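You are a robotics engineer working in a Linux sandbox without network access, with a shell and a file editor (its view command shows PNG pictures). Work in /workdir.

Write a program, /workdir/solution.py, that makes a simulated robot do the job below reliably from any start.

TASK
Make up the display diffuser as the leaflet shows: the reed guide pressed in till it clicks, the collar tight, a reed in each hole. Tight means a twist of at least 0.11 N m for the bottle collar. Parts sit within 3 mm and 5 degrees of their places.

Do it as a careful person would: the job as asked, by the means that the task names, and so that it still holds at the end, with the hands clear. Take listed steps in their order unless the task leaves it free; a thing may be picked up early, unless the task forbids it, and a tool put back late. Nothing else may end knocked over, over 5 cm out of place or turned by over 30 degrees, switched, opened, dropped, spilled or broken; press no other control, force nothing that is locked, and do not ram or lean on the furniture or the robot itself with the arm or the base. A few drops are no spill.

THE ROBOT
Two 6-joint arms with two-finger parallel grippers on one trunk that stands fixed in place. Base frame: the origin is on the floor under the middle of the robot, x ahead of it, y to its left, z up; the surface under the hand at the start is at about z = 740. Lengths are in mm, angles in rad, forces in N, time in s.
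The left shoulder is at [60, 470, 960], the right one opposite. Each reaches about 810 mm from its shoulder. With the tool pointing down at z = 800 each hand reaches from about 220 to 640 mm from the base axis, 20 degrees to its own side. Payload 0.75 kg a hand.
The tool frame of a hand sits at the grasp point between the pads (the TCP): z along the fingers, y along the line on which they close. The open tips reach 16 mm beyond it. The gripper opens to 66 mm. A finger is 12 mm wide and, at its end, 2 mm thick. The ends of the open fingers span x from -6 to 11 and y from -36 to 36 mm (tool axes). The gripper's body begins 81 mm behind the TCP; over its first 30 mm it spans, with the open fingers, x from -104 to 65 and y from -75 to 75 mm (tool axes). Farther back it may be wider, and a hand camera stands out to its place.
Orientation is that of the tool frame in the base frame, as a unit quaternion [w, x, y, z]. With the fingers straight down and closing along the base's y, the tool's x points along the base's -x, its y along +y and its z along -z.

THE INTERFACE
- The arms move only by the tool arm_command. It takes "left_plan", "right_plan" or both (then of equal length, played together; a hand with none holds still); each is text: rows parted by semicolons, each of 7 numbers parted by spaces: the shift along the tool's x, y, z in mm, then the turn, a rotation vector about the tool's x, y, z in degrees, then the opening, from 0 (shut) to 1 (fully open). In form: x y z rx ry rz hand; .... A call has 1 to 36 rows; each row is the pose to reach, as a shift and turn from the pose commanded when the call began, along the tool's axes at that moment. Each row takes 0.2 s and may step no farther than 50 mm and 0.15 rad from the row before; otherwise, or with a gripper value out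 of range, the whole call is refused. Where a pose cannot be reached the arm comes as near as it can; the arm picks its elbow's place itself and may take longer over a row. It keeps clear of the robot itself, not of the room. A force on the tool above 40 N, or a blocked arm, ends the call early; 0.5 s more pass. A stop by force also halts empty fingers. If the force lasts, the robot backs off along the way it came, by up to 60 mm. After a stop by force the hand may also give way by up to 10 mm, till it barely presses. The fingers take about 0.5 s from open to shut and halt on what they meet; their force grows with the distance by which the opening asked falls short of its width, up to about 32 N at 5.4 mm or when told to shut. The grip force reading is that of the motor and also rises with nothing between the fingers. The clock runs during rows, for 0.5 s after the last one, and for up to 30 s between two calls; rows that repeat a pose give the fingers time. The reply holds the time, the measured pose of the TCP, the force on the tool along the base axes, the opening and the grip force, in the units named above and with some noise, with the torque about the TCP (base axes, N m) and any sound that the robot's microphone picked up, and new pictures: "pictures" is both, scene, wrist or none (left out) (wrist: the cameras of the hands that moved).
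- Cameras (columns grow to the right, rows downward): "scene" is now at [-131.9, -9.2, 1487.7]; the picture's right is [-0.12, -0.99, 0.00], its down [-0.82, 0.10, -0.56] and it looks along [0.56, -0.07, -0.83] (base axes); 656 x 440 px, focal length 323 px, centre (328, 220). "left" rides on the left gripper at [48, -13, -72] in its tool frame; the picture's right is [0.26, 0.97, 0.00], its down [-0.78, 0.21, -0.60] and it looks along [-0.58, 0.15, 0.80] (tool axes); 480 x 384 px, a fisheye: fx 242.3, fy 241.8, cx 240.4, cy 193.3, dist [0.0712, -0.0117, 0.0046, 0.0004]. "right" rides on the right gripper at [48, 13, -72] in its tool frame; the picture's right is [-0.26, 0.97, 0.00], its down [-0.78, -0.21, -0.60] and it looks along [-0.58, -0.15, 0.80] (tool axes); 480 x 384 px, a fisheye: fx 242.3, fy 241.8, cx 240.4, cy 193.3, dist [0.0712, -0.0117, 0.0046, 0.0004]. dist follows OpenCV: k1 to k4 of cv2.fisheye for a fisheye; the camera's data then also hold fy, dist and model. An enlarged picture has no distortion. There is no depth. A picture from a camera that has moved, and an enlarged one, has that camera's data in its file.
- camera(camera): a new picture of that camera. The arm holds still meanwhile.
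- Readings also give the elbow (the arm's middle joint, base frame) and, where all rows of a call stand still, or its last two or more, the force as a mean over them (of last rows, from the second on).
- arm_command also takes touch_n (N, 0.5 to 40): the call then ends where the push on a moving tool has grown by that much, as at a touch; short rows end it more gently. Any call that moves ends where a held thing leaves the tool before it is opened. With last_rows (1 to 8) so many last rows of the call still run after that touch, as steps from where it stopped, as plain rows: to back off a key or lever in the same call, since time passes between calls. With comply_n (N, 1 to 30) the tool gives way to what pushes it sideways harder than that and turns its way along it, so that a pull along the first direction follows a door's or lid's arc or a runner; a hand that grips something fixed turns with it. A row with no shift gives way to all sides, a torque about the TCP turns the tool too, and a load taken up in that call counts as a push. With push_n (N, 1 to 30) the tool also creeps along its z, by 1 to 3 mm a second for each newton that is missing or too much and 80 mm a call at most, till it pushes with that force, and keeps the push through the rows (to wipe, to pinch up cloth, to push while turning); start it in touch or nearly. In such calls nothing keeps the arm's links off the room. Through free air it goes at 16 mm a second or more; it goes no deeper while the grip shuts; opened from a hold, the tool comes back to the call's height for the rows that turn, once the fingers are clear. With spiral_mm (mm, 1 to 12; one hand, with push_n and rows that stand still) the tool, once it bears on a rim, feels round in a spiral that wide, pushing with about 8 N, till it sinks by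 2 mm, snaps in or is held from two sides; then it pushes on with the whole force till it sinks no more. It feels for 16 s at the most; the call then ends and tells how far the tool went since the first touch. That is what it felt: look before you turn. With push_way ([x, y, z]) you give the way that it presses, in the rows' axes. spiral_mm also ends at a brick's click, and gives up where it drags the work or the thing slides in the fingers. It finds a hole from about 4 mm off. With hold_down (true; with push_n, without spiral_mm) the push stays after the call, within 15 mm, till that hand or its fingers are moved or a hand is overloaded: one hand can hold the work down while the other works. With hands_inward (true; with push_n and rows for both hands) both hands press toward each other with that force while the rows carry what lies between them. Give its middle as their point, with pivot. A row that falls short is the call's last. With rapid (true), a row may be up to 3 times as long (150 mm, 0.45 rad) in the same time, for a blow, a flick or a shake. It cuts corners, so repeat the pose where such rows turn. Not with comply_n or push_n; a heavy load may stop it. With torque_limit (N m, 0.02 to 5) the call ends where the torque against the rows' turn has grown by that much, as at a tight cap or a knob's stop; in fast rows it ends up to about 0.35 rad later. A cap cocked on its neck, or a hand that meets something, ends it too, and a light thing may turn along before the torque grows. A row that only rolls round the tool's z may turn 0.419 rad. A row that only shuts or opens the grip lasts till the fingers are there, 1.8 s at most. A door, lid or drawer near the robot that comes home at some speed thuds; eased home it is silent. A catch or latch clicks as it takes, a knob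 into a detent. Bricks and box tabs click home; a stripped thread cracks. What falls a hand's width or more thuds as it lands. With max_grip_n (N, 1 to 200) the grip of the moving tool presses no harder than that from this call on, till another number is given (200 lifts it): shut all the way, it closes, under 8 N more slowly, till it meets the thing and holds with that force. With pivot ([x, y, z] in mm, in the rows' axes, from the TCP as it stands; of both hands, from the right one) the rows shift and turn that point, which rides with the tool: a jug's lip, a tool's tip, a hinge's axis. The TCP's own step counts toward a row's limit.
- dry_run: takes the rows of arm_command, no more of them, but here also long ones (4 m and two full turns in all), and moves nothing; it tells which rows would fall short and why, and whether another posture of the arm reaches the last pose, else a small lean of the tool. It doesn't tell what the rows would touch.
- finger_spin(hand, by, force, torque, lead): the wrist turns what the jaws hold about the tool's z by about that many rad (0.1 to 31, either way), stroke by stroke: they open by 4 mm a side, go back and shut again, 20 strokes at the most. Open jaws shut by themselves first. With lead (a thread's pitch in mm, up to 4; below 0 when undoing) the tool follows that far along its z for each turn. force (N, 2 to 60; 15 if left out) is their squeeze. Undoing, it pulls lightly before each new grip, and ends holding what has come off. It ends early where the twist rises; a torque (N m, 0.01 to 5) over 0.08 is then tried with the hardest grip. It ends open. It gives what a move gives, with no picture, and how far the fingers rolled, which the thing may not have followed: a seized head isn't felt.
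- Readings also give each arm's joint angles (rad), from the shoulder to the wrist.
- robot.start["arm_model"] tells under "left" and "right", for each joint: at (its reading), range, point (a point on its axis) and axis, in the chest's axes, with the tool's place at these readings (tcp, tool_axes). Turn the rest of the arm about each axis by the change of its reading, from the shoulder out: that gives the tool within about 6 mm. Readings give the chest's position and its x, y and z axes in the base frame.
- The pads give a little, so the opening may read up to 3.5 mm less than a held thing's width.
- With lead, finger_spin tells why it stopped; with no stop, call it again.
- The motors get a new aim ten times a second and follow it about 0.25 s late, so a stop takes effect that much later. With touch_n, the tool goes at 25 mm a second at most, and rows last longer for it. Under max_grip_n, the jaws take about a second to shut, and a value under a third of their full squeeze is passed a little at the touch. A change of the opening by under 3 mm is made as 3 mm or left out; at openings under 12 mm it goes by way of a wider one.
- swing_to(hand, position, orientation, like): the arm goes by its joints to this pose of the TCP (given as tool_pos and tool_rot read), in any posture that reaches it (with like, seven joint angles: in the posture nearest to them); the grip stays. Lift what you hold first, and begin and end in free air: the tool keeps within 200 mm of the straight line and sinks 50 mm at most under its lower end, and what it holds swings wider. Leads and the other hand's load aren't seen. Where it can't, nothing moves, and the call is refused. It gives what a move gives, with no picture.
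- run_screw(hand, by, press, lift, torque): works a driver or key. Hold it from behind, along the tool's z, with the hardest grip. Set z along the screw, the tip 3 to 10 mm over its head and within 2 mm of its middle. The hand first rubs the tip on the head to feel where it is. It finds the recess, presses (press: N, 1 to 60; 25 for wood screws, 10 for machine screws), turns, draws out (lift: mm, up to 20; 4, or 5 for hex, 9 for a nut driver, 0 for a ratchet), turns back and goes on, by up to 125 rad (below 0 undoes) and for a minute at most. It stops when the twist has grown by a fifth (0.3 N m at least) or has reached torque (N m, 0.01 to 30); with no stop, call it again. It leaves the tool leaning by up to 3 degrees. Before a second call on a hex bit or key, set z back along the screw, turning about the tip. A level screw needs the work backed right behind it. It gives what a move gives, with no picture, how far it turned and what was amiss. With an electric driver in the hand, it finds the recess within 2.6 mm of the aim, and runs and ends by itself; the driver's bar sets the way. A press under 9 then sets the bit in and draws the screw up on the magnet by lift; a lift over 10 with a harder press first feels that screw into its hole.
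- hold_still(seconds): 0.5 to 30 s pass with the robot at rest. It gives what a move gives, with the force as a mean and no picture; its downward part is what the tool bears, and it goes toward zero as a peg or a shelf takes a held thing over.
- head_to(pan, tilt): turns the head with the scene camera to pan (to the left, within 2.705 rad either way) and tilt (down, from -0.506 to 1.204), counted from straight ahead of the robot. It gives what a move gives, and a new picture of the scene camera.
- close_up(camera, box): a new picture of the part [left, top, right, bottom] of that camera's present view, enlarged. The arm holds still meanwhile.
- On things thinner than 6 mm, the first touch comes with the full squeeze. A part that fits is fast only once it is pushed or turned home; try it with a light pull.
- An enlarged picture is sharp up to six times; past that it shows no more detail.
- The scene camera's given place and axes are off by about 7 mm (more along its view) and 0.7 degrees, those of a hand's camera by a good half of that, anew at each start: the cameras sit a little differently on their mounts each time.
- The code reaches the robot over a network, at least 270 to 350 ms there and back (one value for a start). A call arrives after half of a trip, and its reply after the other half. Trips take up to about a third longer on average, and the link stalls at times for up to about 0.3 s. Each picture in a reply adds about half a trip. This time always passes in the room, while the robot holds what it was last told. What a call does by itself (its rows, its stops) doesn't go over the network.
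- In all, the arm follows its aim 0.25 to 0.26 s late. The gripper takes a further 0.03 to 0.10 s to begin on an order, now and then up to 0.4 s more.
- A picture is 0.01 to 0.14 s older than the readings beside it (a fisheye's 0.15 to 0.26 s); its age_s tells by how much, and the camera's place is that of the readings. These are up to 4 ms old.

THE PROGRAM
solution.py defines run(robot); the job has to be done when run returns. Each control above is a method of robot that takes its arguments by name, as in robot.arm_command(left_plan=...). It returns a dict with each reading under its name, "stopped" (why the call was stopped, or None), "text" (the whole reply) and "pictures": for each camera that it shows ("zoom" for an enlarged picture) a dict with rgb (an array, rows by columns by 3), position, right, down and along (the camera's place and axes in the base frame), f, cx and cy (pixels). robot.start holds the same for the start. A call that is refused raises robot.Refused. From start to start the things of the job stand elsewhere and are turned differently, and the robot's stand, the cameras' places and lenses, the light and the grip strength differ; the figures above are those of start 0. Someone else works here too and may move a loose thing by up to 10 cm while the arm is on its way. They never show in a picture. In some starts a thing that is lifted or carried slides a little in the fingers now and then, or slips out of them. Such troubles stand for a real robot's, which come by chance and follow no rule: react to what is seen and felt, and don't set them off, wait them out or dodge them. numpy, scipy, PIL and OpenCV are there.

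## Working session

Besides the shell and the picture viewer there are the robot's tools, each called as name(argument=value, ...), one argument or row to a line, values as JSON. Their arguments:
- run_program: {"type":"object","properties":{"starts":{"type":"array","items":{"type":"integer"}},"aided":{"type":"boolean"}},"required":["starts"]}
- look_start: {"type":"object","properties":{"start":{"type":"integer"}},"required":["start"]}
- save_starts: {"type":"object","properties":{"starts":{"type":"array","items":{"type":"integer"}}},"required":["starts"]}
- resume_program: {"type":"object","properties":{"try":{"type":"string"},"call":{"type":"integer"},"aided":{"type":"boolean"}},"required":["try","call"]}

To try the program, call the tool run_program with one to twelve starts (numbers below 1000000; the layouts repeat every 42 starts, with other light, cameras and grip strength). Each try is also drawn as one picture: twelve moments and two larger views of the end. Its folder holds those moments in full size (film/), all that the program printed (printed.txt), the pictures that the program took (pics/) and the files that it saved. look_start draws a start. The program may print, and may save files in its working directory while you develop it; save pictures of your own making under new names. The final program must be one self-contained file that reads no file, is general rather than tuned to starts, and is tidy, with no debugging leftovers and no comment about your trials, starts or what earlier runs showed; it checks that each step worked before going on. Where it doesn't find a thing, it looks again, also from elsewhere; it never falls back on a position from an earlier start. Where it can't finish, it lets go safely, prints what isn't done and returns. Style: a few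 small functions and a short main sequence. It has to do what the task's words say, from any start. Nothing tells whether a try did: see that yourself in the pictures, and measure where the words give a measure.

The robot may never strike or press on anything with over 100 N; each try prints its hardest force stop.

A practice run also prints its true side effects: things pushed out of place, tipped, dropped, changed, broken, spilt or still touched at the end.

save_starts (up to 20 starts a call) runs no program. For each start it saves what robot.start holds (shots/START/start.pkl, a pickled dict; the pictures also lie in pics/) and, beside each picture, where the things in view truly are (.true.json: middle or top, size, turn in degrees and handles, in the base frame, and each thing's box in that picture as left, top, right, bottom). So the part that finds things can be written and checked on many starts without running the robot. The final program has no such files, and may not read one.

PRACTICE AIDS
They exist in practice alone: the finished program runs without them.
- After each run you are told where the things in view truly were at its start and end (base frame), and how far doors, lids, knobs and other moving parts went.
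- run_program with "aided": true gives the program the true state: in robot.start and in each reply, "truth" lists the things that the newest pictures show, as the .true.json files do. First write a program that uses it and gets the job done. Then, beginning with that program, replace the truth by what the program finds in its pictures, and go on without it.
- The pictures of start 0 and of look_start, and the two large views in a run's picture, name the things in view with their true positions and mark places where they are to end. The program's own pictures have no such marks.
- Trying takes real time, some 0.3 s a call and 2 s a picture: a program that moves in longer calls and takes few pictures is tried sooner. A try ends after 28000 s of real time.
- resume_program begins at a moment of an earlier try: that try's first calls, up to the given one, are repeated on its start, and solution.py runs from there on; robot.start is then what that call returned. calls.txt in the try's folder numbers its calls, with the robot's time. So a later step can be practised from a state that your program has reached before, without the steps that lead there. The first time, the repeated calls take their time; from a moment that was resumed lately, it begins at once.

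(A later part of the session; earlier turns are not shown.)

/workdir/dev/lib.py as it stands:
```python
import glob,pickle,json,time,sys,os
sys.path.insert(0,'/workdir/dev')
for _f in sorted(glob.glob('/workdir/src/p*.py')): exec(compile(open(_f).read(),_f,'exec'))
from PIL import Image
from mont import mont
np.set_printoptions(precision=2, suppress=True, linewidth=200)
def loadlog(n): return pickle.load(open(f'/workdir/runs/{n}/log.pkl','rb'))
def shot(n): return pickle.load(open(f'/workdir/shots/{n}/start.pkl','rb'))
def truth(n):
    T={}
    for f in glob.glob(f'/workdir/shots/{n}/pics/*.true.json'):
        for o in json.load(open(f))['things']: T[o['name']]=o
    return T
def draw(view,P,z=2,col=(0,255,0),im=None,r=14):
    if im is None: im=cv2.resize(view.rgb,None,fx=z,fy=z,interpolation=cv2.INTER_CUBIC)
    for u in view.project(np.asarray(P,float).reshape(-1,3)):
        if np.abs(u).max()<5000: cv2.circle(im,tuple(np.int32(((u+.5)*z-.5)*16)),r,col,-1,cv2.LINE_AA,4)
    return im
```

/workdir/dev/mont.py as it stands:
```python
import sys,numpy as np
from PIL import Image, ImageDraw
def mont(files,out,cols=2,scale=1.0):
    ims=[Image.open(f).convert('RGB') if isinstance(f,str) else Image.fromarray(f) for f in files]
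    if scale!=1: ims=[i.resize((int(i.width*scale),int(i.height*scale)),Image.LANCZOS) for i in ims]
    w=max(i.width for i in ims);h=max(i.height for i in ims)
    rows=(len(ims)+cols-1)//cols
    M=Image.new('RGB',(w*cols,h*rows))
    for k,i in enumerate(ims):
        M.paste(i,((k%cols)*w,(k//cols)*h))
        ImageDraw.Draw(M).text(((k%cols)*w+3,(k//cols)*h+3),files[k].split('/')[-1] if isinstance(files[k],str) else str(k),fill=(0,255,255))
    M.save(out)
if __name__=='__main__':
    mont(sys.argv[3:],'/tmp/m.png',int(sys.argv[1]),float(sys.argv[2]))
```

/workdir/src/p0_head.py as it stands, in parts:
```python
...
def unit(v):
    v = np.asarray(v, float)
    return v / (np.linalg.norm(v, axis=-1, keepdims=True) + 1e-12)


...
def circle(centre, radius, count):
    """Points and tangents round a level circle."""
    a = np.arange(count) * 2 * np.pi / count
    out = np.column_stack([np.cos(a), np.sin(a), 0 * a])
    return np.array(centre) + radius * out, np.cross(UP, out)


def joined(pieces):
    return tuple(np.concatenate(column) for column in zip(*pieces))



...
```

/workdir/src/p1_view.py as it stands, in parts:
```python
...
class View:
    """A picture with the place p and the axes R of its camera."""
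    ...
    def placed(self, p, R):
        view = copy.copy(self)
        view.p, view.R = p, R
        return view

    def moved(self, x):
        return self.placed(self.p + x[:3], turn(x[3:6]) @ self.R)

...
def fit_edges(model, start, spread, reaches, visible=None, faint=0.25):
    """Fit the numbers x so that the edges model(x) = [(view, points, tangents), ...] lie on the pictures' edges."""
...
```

run_program(
  starts=[0,9],
  aided=true,
)

```text
start 0: the program ran to its end; ended at 258 s after 189 calls; force stops 0; side effects: none; picture: runs/007_start0/film.png
truly, at the start (base frame, mm): diffuser bottle middle [420.0, 200.0, 792.0], turned -90.0 degrees; diffuser reed middle [336.0, -140.0, 762.0], turned -180.0 degrees; diffuser reed middle [358.0, -140.0, 762.0], turned -180.0 degrees; diffuser reed middle [380.0, -140.0, 762.0], turned -180.0 degrees; diffuser reed middle [402.0, -140.0, 762.0], turned -180.0 degrees; diffuser reed middle [424.0, -140.0, 762.0], turned -180.0 degrees; reed guide middle [355.0, 200.0, 756.0], turned -56.0 degrees; bottle collar middle [411.0, 271.0, 761.0], turned 16.0 degrees; diffuser parts board middle [380.0, 50.0, 751.0], turned -90.0 degrees; teak plinth middle [390.0, 70.0, 761.0], turned -90.0 degrees
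truly, at the end (base frame, mm): diffuser bottle middle [627.0, 178.0, 768.0], turned -14.0 degrees; diffuser reed middle [336.0, -140.0, 762.0], turned -180.0 degrees; diffuser reed middle [358.0, -140.0, 762.0], turned -180.0 degrees; diffuser reed middle [380.0, -140.0, 762.0], turned -180.0 degrees; diffuser reed middle [402.0, -140.0, 762.0], turned -180.0 degrees; diffuser reed middle [424.0, -140.0, 762.0], turned -180.0 degrees; reed guide middle [355.0, 200.0, 756.0], turned -56.0 degrees; bottle collar middle [411.0, 271.0, 761.0], turned 16.0 degrees; teak plinth middle [390.0, 70.0, 761.0], turned -90.0 degrees; diffuser parts board middle [380.0, 50.0, 751.0], turned -90.0 degrees; diffuser leaflet middle [733.0, 41.0, 873.0], turned -95.0 degrees
board [6. 0.]
99
0 1 [-0.87  0.34  1.43 -0.21  1.15  0.18] [ 2.22 -6.88  5.34]
1 2 [-0.37  0.05  2.12 -0.75  0.84  1.9 ] [-2.88  4.59  0.13]
2 3 [-1.26 -0.06  2.19  0.72  0.79  0.06] [2.17 1.99 0.7 ]
3 4 [-0.97  0.95  0.55  0.    1.64  0.92] [0.13 2.53 0.94]
4 5 [-0.81 -0.22  2.16  0.03  0.91 -0.08] [-0.24  1.09 -1.15]
5 6 [-0.54  0.59  0.97 -0.12  1.86  1.07] [2.01 0.42 0.3 ]
6 7 [-1.23  0.5   1.18  0.23  1.26 -1.2 ] [ 0.17  0.47 -0.21]
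7 8 [-0.78  0.74  0.99 -0.01  1.71 -0.94] [-0.94 -0.85  0.08]
[ 0.97 -0.03 -0.54 -3.49 -0.91  1.2  -0.    0.02  0.02 -0.17  0.   -0.  ] [-7.09  4.54 -0.38 -6.36  1.99  2.08] [-0.07  0.48  0.04]
56
0 1 [ 0.92  0.46  1.24  0.21  1.22 -0.15] [ 1.76 -3.73 -4.51]
1 2 [ 0.46  0.13  2.02  0.74  0.83 -1.83] [4.69 0.86 0.44]
2 3 [ 1.27  0.03  2.08 -0.71  0.78 -0.11] [ 0.76 -2.53 -0.22]
3 4 [ 1.32  0.53  1.33 -0.55  0.92 -0.42] [-2.1  -0.46 -1.2 ]
4 5 [ 1.02  0.72  0.71 -0.    1.72  0.99] [-0.77  0.35  1.39]
5 6 [0.67 0.05 1.97 0.63 0.81 0.26] [-0.17 -0.22  0.62]
6 7 [ 1.04  0.38  1.62  0.06  0.54 -1.  ] [-0.86  0.16 -0.87]
7 8 [ 1.15  0.19  1.85 -0.15  0.51  1.14] [ 0.23 -0.   -0.52]
[ 0.45  0.45  0.09 -3.02  0.87  1.1  -0.   -0.04  0.06  0.3   0.33 -0.  ] [ 2.06  5.21  2.15  2.85  0.11 -0.85] [0.25 0.12 0.05]

start 9: the program ran to its end; ended at 226 s after 177 calls; force stops 0; side effects: none; picture: runs/007_start9/film.png
truly, at the start (base frame, mm): diffuser bottle middle [499.0, -137.0, 788.0], turned 144.0 degrees; diffuser reed middle [336.0, -340.0, 762.0], turned -180.0 degrees; diffuser reed middle [358.0, -340.0, 762.0], turned -180.0 degrees; diffuser reed middle [380.0, -340.0, 762.0], turned -180.0 degrees; diffuser reed middle [402.0, -340.0, 762.0], turned -180.0 degrees; diffuser reed middle [424.0, -340.0, 762.0], turned -180.0 degrees; reed guide middle [520.0, 36.0, 747.0], turned 104.0 degrees; bottle collar middle [365.0, 89.0, 761.0], turned -77.0 degrees; teak plinth middle [390.0, -130.0, 761.0], turned -90.0 degrees; diffuser parts board middle [380.0, -150.0, 751.0], turned -90.0 degrees; diffuser leaflet middle [709.0, -211.0, 873.0], turned -76.0 degrees
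truly, at the end (base frame, mm): diffuser bottle middle [499.0, -137.0, 788.0], turned 144.0 degrees; diffuser reed middle [336.0, -340.0, 762.0], turned -180.0 degrees; diffuser reed middle [358.0, -340.0, 762.0], turned -180.0 degrees; diffuser reed middle [380.0, -340.0, 762.0], turned -180.0 degrees; diffuser reed middle [402.0, -340.0, 762.0], turned -180.0 degrees; diffuser reed middle [424.0, -340.0, 762.0], turned -180.0 degrees; reed guide middle [520.0, 36.0, 747.0], turned 104.0 degrees; bottle collar middle [365.0, 89.0, 761.0], turned -77.0 degrees; teak plinth middle [390.0, -130.0, 761.0], turned -90.0 degrees; diffuser parts board middle [380.0, -150.0, 751.0], turned -90.0 degrees
board [-6.  4.]
39
0 1 [-1.11  0.58  1.06  0.01  1.2  -0.04] [-2.22  3.31  2.62]
1 2 [-0.58  0.25  1.83 -0.7   0.84  1.73] [ 4.5  -0.46 -1.07]
2 3 [-1.29  0.17  1.89  0.67  0.8   0.19] [-1.95 -1.62  1.54]
3 4 [-0.97  0.95  0.55 -0.    1.64  0.92] [-2.16 -0.09 -1.23]
4 5 [-0.76  0.2   1.78 -0.6   0.83 -0.34] [-0.93  0.88  0.66]
5 6 [-0.93  0.28  1.54 -0.02  1.03  0.96] [-1.23 -0.22  0.33]
6 7 [-1.18  0.34  1.62  0.12  0.59 -1.09] [-0.23  0.2   0.29]
7 8 [-0.85  0.82  0.86 -0.51  1.11  1.33] [-1.82 -0.33  0.14]
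[-0.58 -0.25  0.11  1.95  1.1  -1.63 -0.    0.01 -0.01  0.11  0.05  0.  ] [ 3.32 -1.55  0.15  2.7  -2.47 -3.58] [ 0.13  0.09 -0.05]
119
0 1 [0.84 0.24 1.48 0.   1.42 0.04] [ 2.81 -0.67  6.85]
1 2 [ 0.21 -0.06  2.26  0.76  0.86 -1.98] [-0.24 -2.02 -2.82]
2 3 [ 1.27  0.03  2.07 -0.7   0.78 -0.11] [-3.86  6.   -1.06]
3 4 [ 0.62  0.75  0.69  0.13  1.97 -1.05] [0.58 0.25 0.53]
4 5 [ 0.71 -0.34  2.27 -0.03  0.92  0.09] [ 0.16 -0.59 -0.76]
5 6 [1.02 0.71 0.72 0.   1.71 0.99] [0.06 0.19 0.38]
6 7 [ 1.02 -0.09  2.02 -0.29  1.07  1.41] [ 0.33 -0.79  0.06]
7 8 [0.58 0.52 1.08 0.16 1.8  0.87] [-0.98  0.78 -0.4 ]
[ 0.17  0.06 -0.06 -0.03  0.52 -0.91 -0.   -0.24 -0.1   0.42 -0.27  0.  ] [ 1.06 -1.12  0.24 -1.76 -2.05 -5.75] [-0.14  0.04 -0.02]
skip diffuser bottle 0 0.0 [-0.95  1.16  0.19 -0.03  1.77  0.01]
skip reed guide 0 0.0 [-0.76  1.18  0.2  -0.03  1.75  0.01]
skip teak plinth 0 0.0 [-1.08  1.18  0.2  -0.03  1.75  0.01]
```

View /workdir/runs/007_start0/film.png

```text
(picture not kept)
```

```bash
cd /workdir/dev; cat > t3.py <<'EOF'
from lib import *
log=loadlog('007_start0'); ims=[]; last=None; H=[]
for n,kw,r in log:
    if n in('camera','close_up'): last=r['pictures']['zoom' if n=='close_up' else kw['camera']]
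    if n=='mark' and kw['tag']=='part': ims.append(cv2.resize(last['rgb'],None,fx=380/last['rgb'].shape[1],fy=380/last['rgb'].shape[1],interpolation=cv2.INTER_AREA))
    if n=='mark' and kw['tag'] in('hand','platform'): H.append(last['rgb'])
mont(ims,'/tmp/m.png',5); mont(H,'/tmp/m2.png',4,0.7)
EOF
python3 t3.py
```

```text
(no output)
```

View /tmp/m.png

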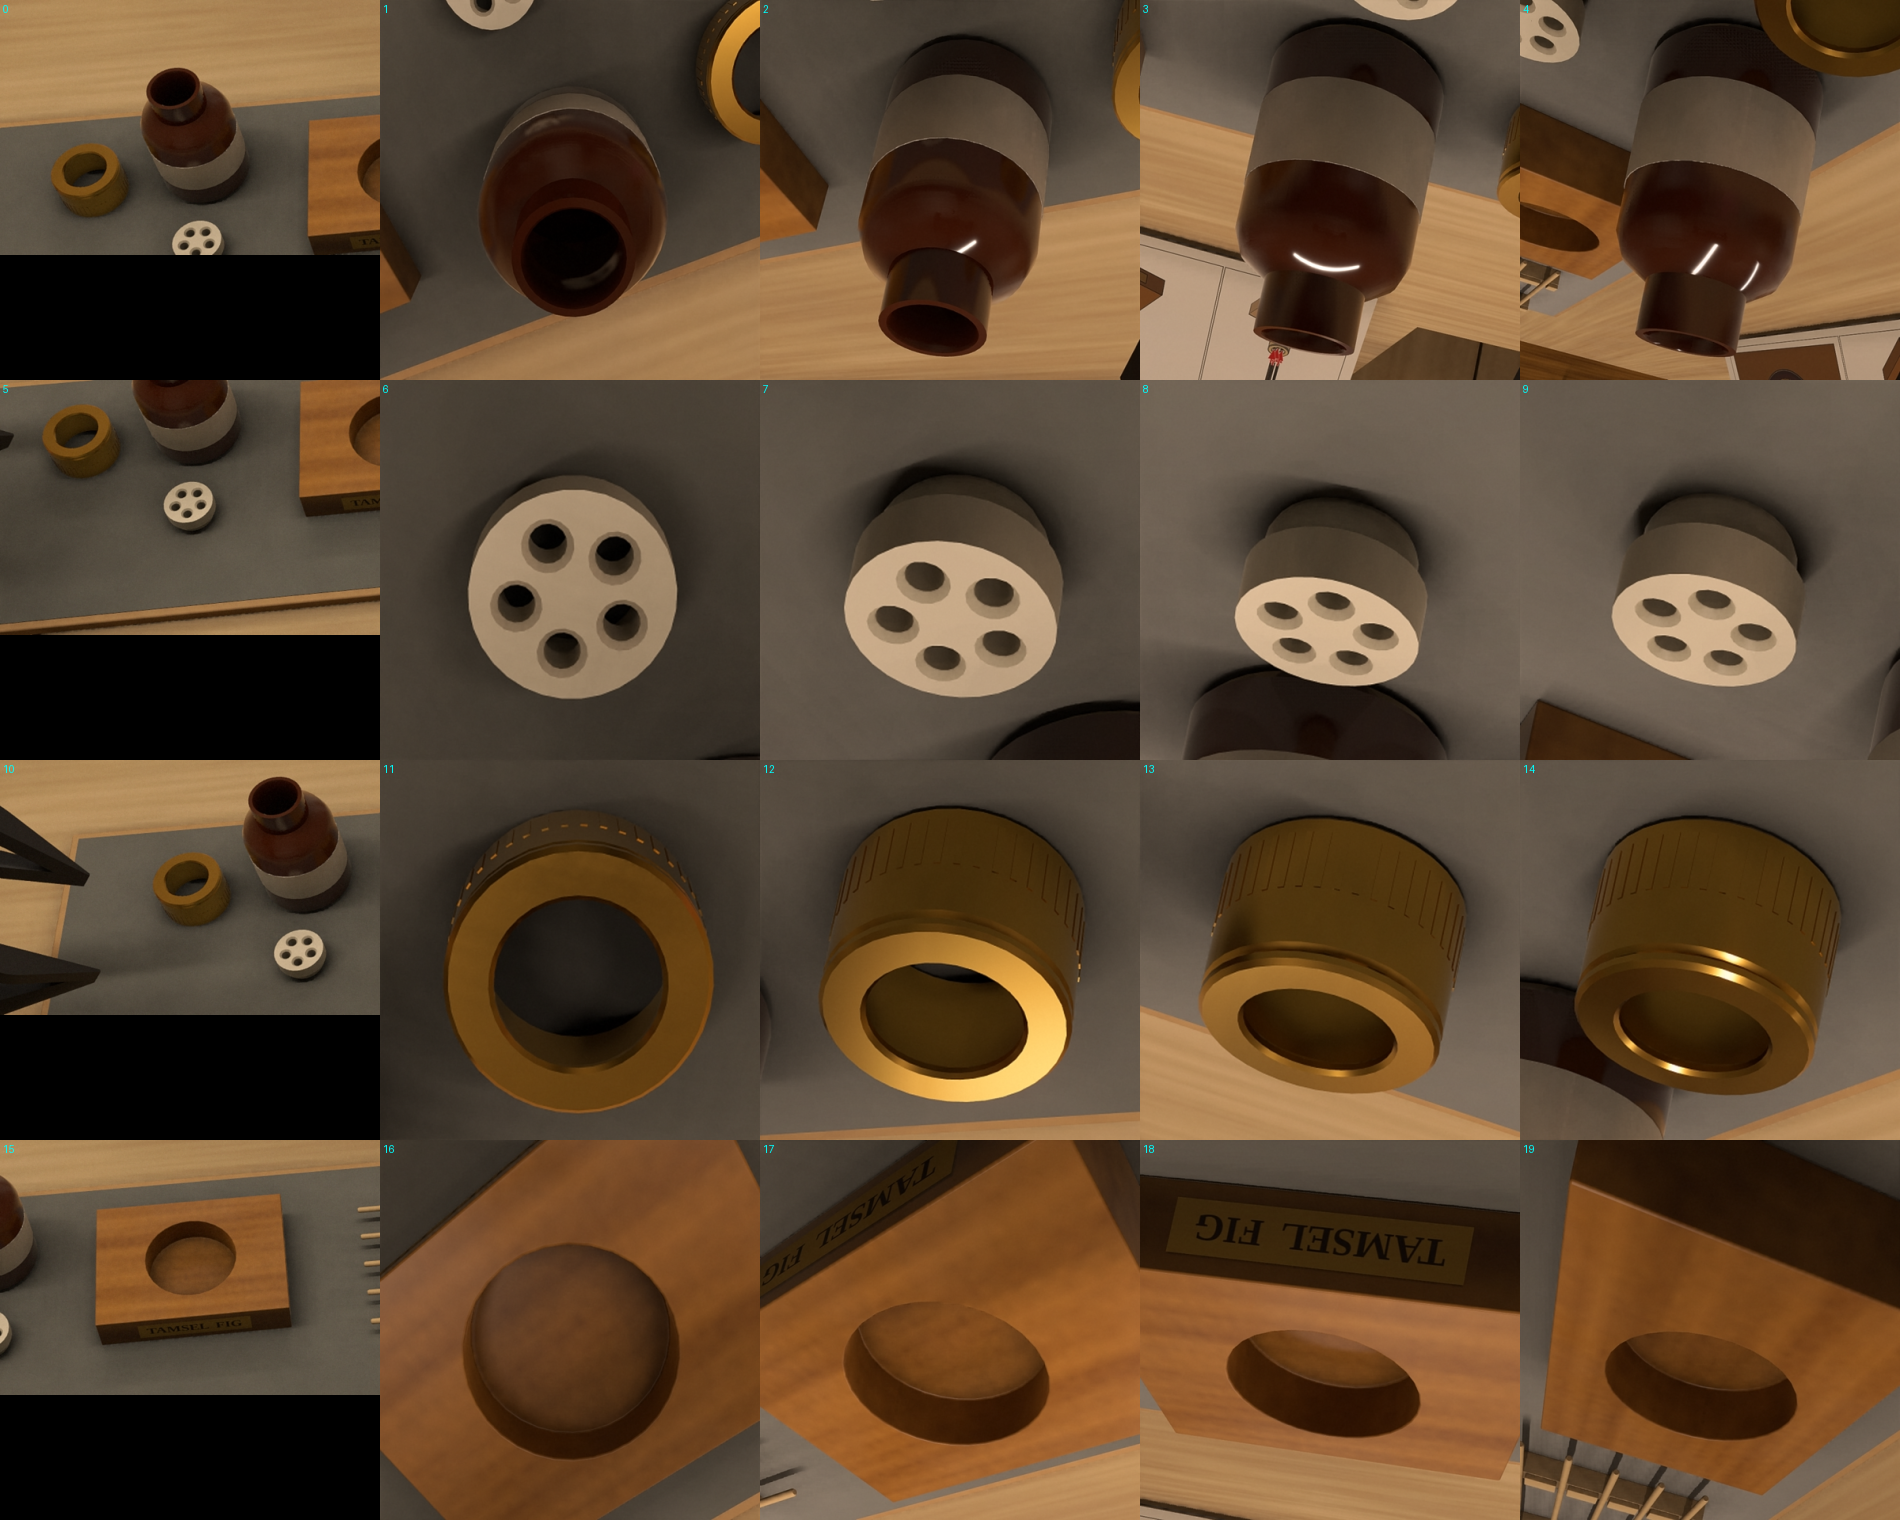

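View /tmp/m2.png

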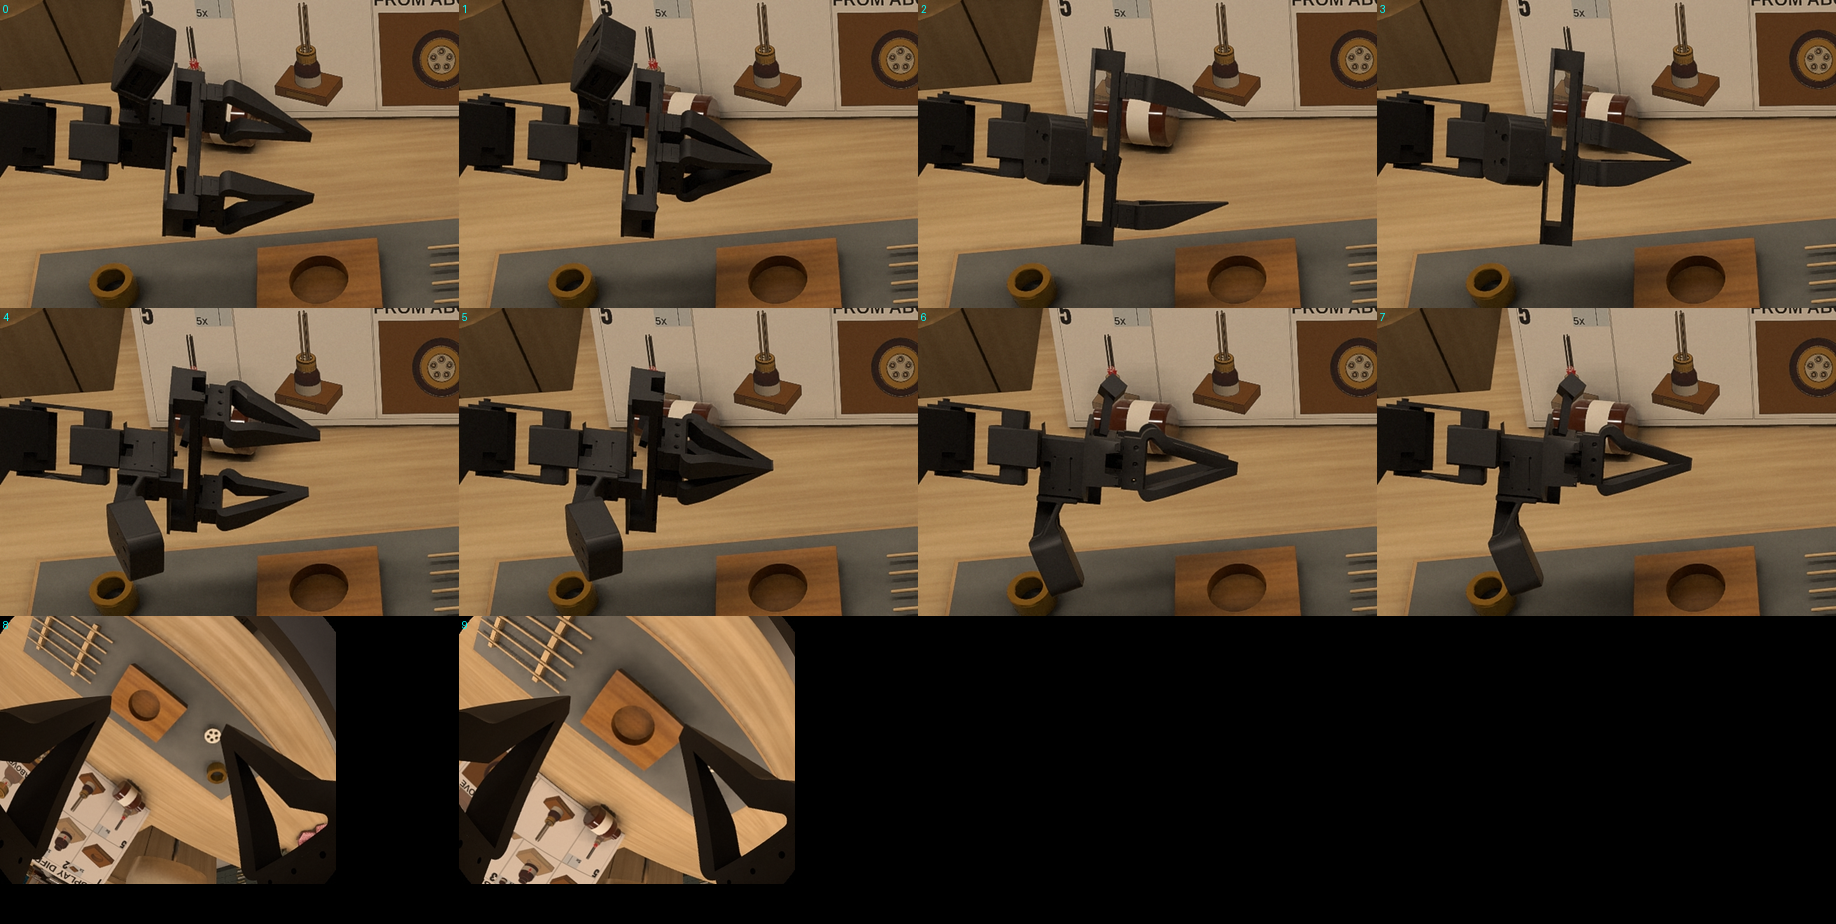

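```bash
cd /workdir/dev; cat > t4.py <<'EOF'
from lib import *
def partviews(run):
    log=loadlog(run); out={}
    for n,kw,r in log:
        if n in('camera','close_up'): last=r['pictures']['zoom' if n=='close_up' else kw['camera']]
        if n=='mark' and kw['tag']=='part': out.setdefault(r['name'],[]).append((View(last).placed(*r['cam']),r['truth']))
    return out
if __name__=='__main__':
  V=partviews('007_start0')
  def arcs(c,r,z,eye,mode):
    P,T=circle([c[0],c[1],z],r,48)
    if mode: 
        k=(unit((P-[c[0],c[1],z]))@unit((eye-c)*[1,1,0]))*mode>0.35; P,T=P[k],T[k]
    return P,T
  spec={'diffuser bottle':[(15,835,0),(12.4,835,0),(15,819,1),(28,789,1),(28,764,1),(28,750,1)],
      'reed guide':[(15,764,0),(15,756,1),(11.5,750,1)],
      'bottle collar':[(19.7,773,0),(13.7,773,0),(20.6,749.3,1),(13,772,-1)],
      'teak plinth':[(28.8,773,0),(28.8,761,-1)]}
  ims=[]
  for n,S in spec.items():
    vs=[v for v,t in V[n]][1:]; c0=np.array(V[n][0][1]['centre'])
    if n!='teak plinth': vs=vs[:] 
    def model(x):
        c=c0+[x[0],x[1],0]; out=[]
        for i,v in enumerate(vs):
            out.append((v.moved(np.r_[x[2+2*len(S)+3*i:][:3],0,0,0]),*joined([arcs(c0,1,0,v.p,m)[0:2] and (arcs(c0,1,0,v.p,m)[0]*0+(arcs(c0,1,0,v.p,m)[0]-[c0[0],c0[1],0])*x[2+2*k]+[c[0],c[1],x[3+2*k]],arcs(c0,1,0,v.p,m)[1]) for k,(r,z,m) in enumerate(S) if not(m==1 and i==0 and n=='diffuser bottle')])))
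        return out
    x0=np.r_[0,0,np.ravel([s[:2] for s in S]),np.zeros(3*len(vs))]; sp=np.r_[1,1,[1,1]*len(S),[0.3]*3*len(vs)]; sp[3]=0.05
    if n=='diffuser bottle': sp[8:14:2]=0.1; sp[9:14:2]=4
    f=fit_edges(model,x0,sp,(12,9,6,4,3,2,2)); x=f.x
    print(n,x[:2],x[2:2+2*len(S)].reshape(-1,2)-[0,749],x[2+2*len(S):],f.support)
    ims+=[draw(v,P,1,r=18) for v,P,T in model(x)]
  mont(ims,'/tmp/m.png',4)
EOF
python3 t4.py
```

```text
diffuser bottle [0.41 0.63] [[16.06 86.02]
 [13.68 86.06]
 [16.03 68.93]
 [28.05 41.83]
 [28.15 17.41]
 [28.02  0.24]] [ 0.27  0.15 -0.21 -0.05  0.19  0.01 -0.3   0.01 -0.18  0.04 -0.41 -0.27] 0.8667763157894737
reed guide [0.33 0.72] [[15.05 15.  ]
 [15.04  6.91]
 [11.93  0.06]] [ 0.24  0.28 -0.28 -0.18  0.16  0.32 -0.2  -0.2  -0.04  0.12 -0.3   0.1 ] 0.9378698224852071
bottle collar [0.65 0.38] [[20.29 24.03]
 [14.02 24.04]
 [21.    0.02]
 [13.23 23.17]] [ 0.07 -0.17 -0.74 -0.11 -0.03  0.08 -0.4  -0.43  0.08  0.38  0.6  -0.34] 0.9550561797752809
teak plinth [0.26 0.21] [[28.93 24.01]
 [28.37  6.98]] [ 0.11  0.06 -0.24  0.11 -0.04  0.06 -0.19 -0.05  0.15 -0.06  0.   -0.  ] 0.9660377358490566
```

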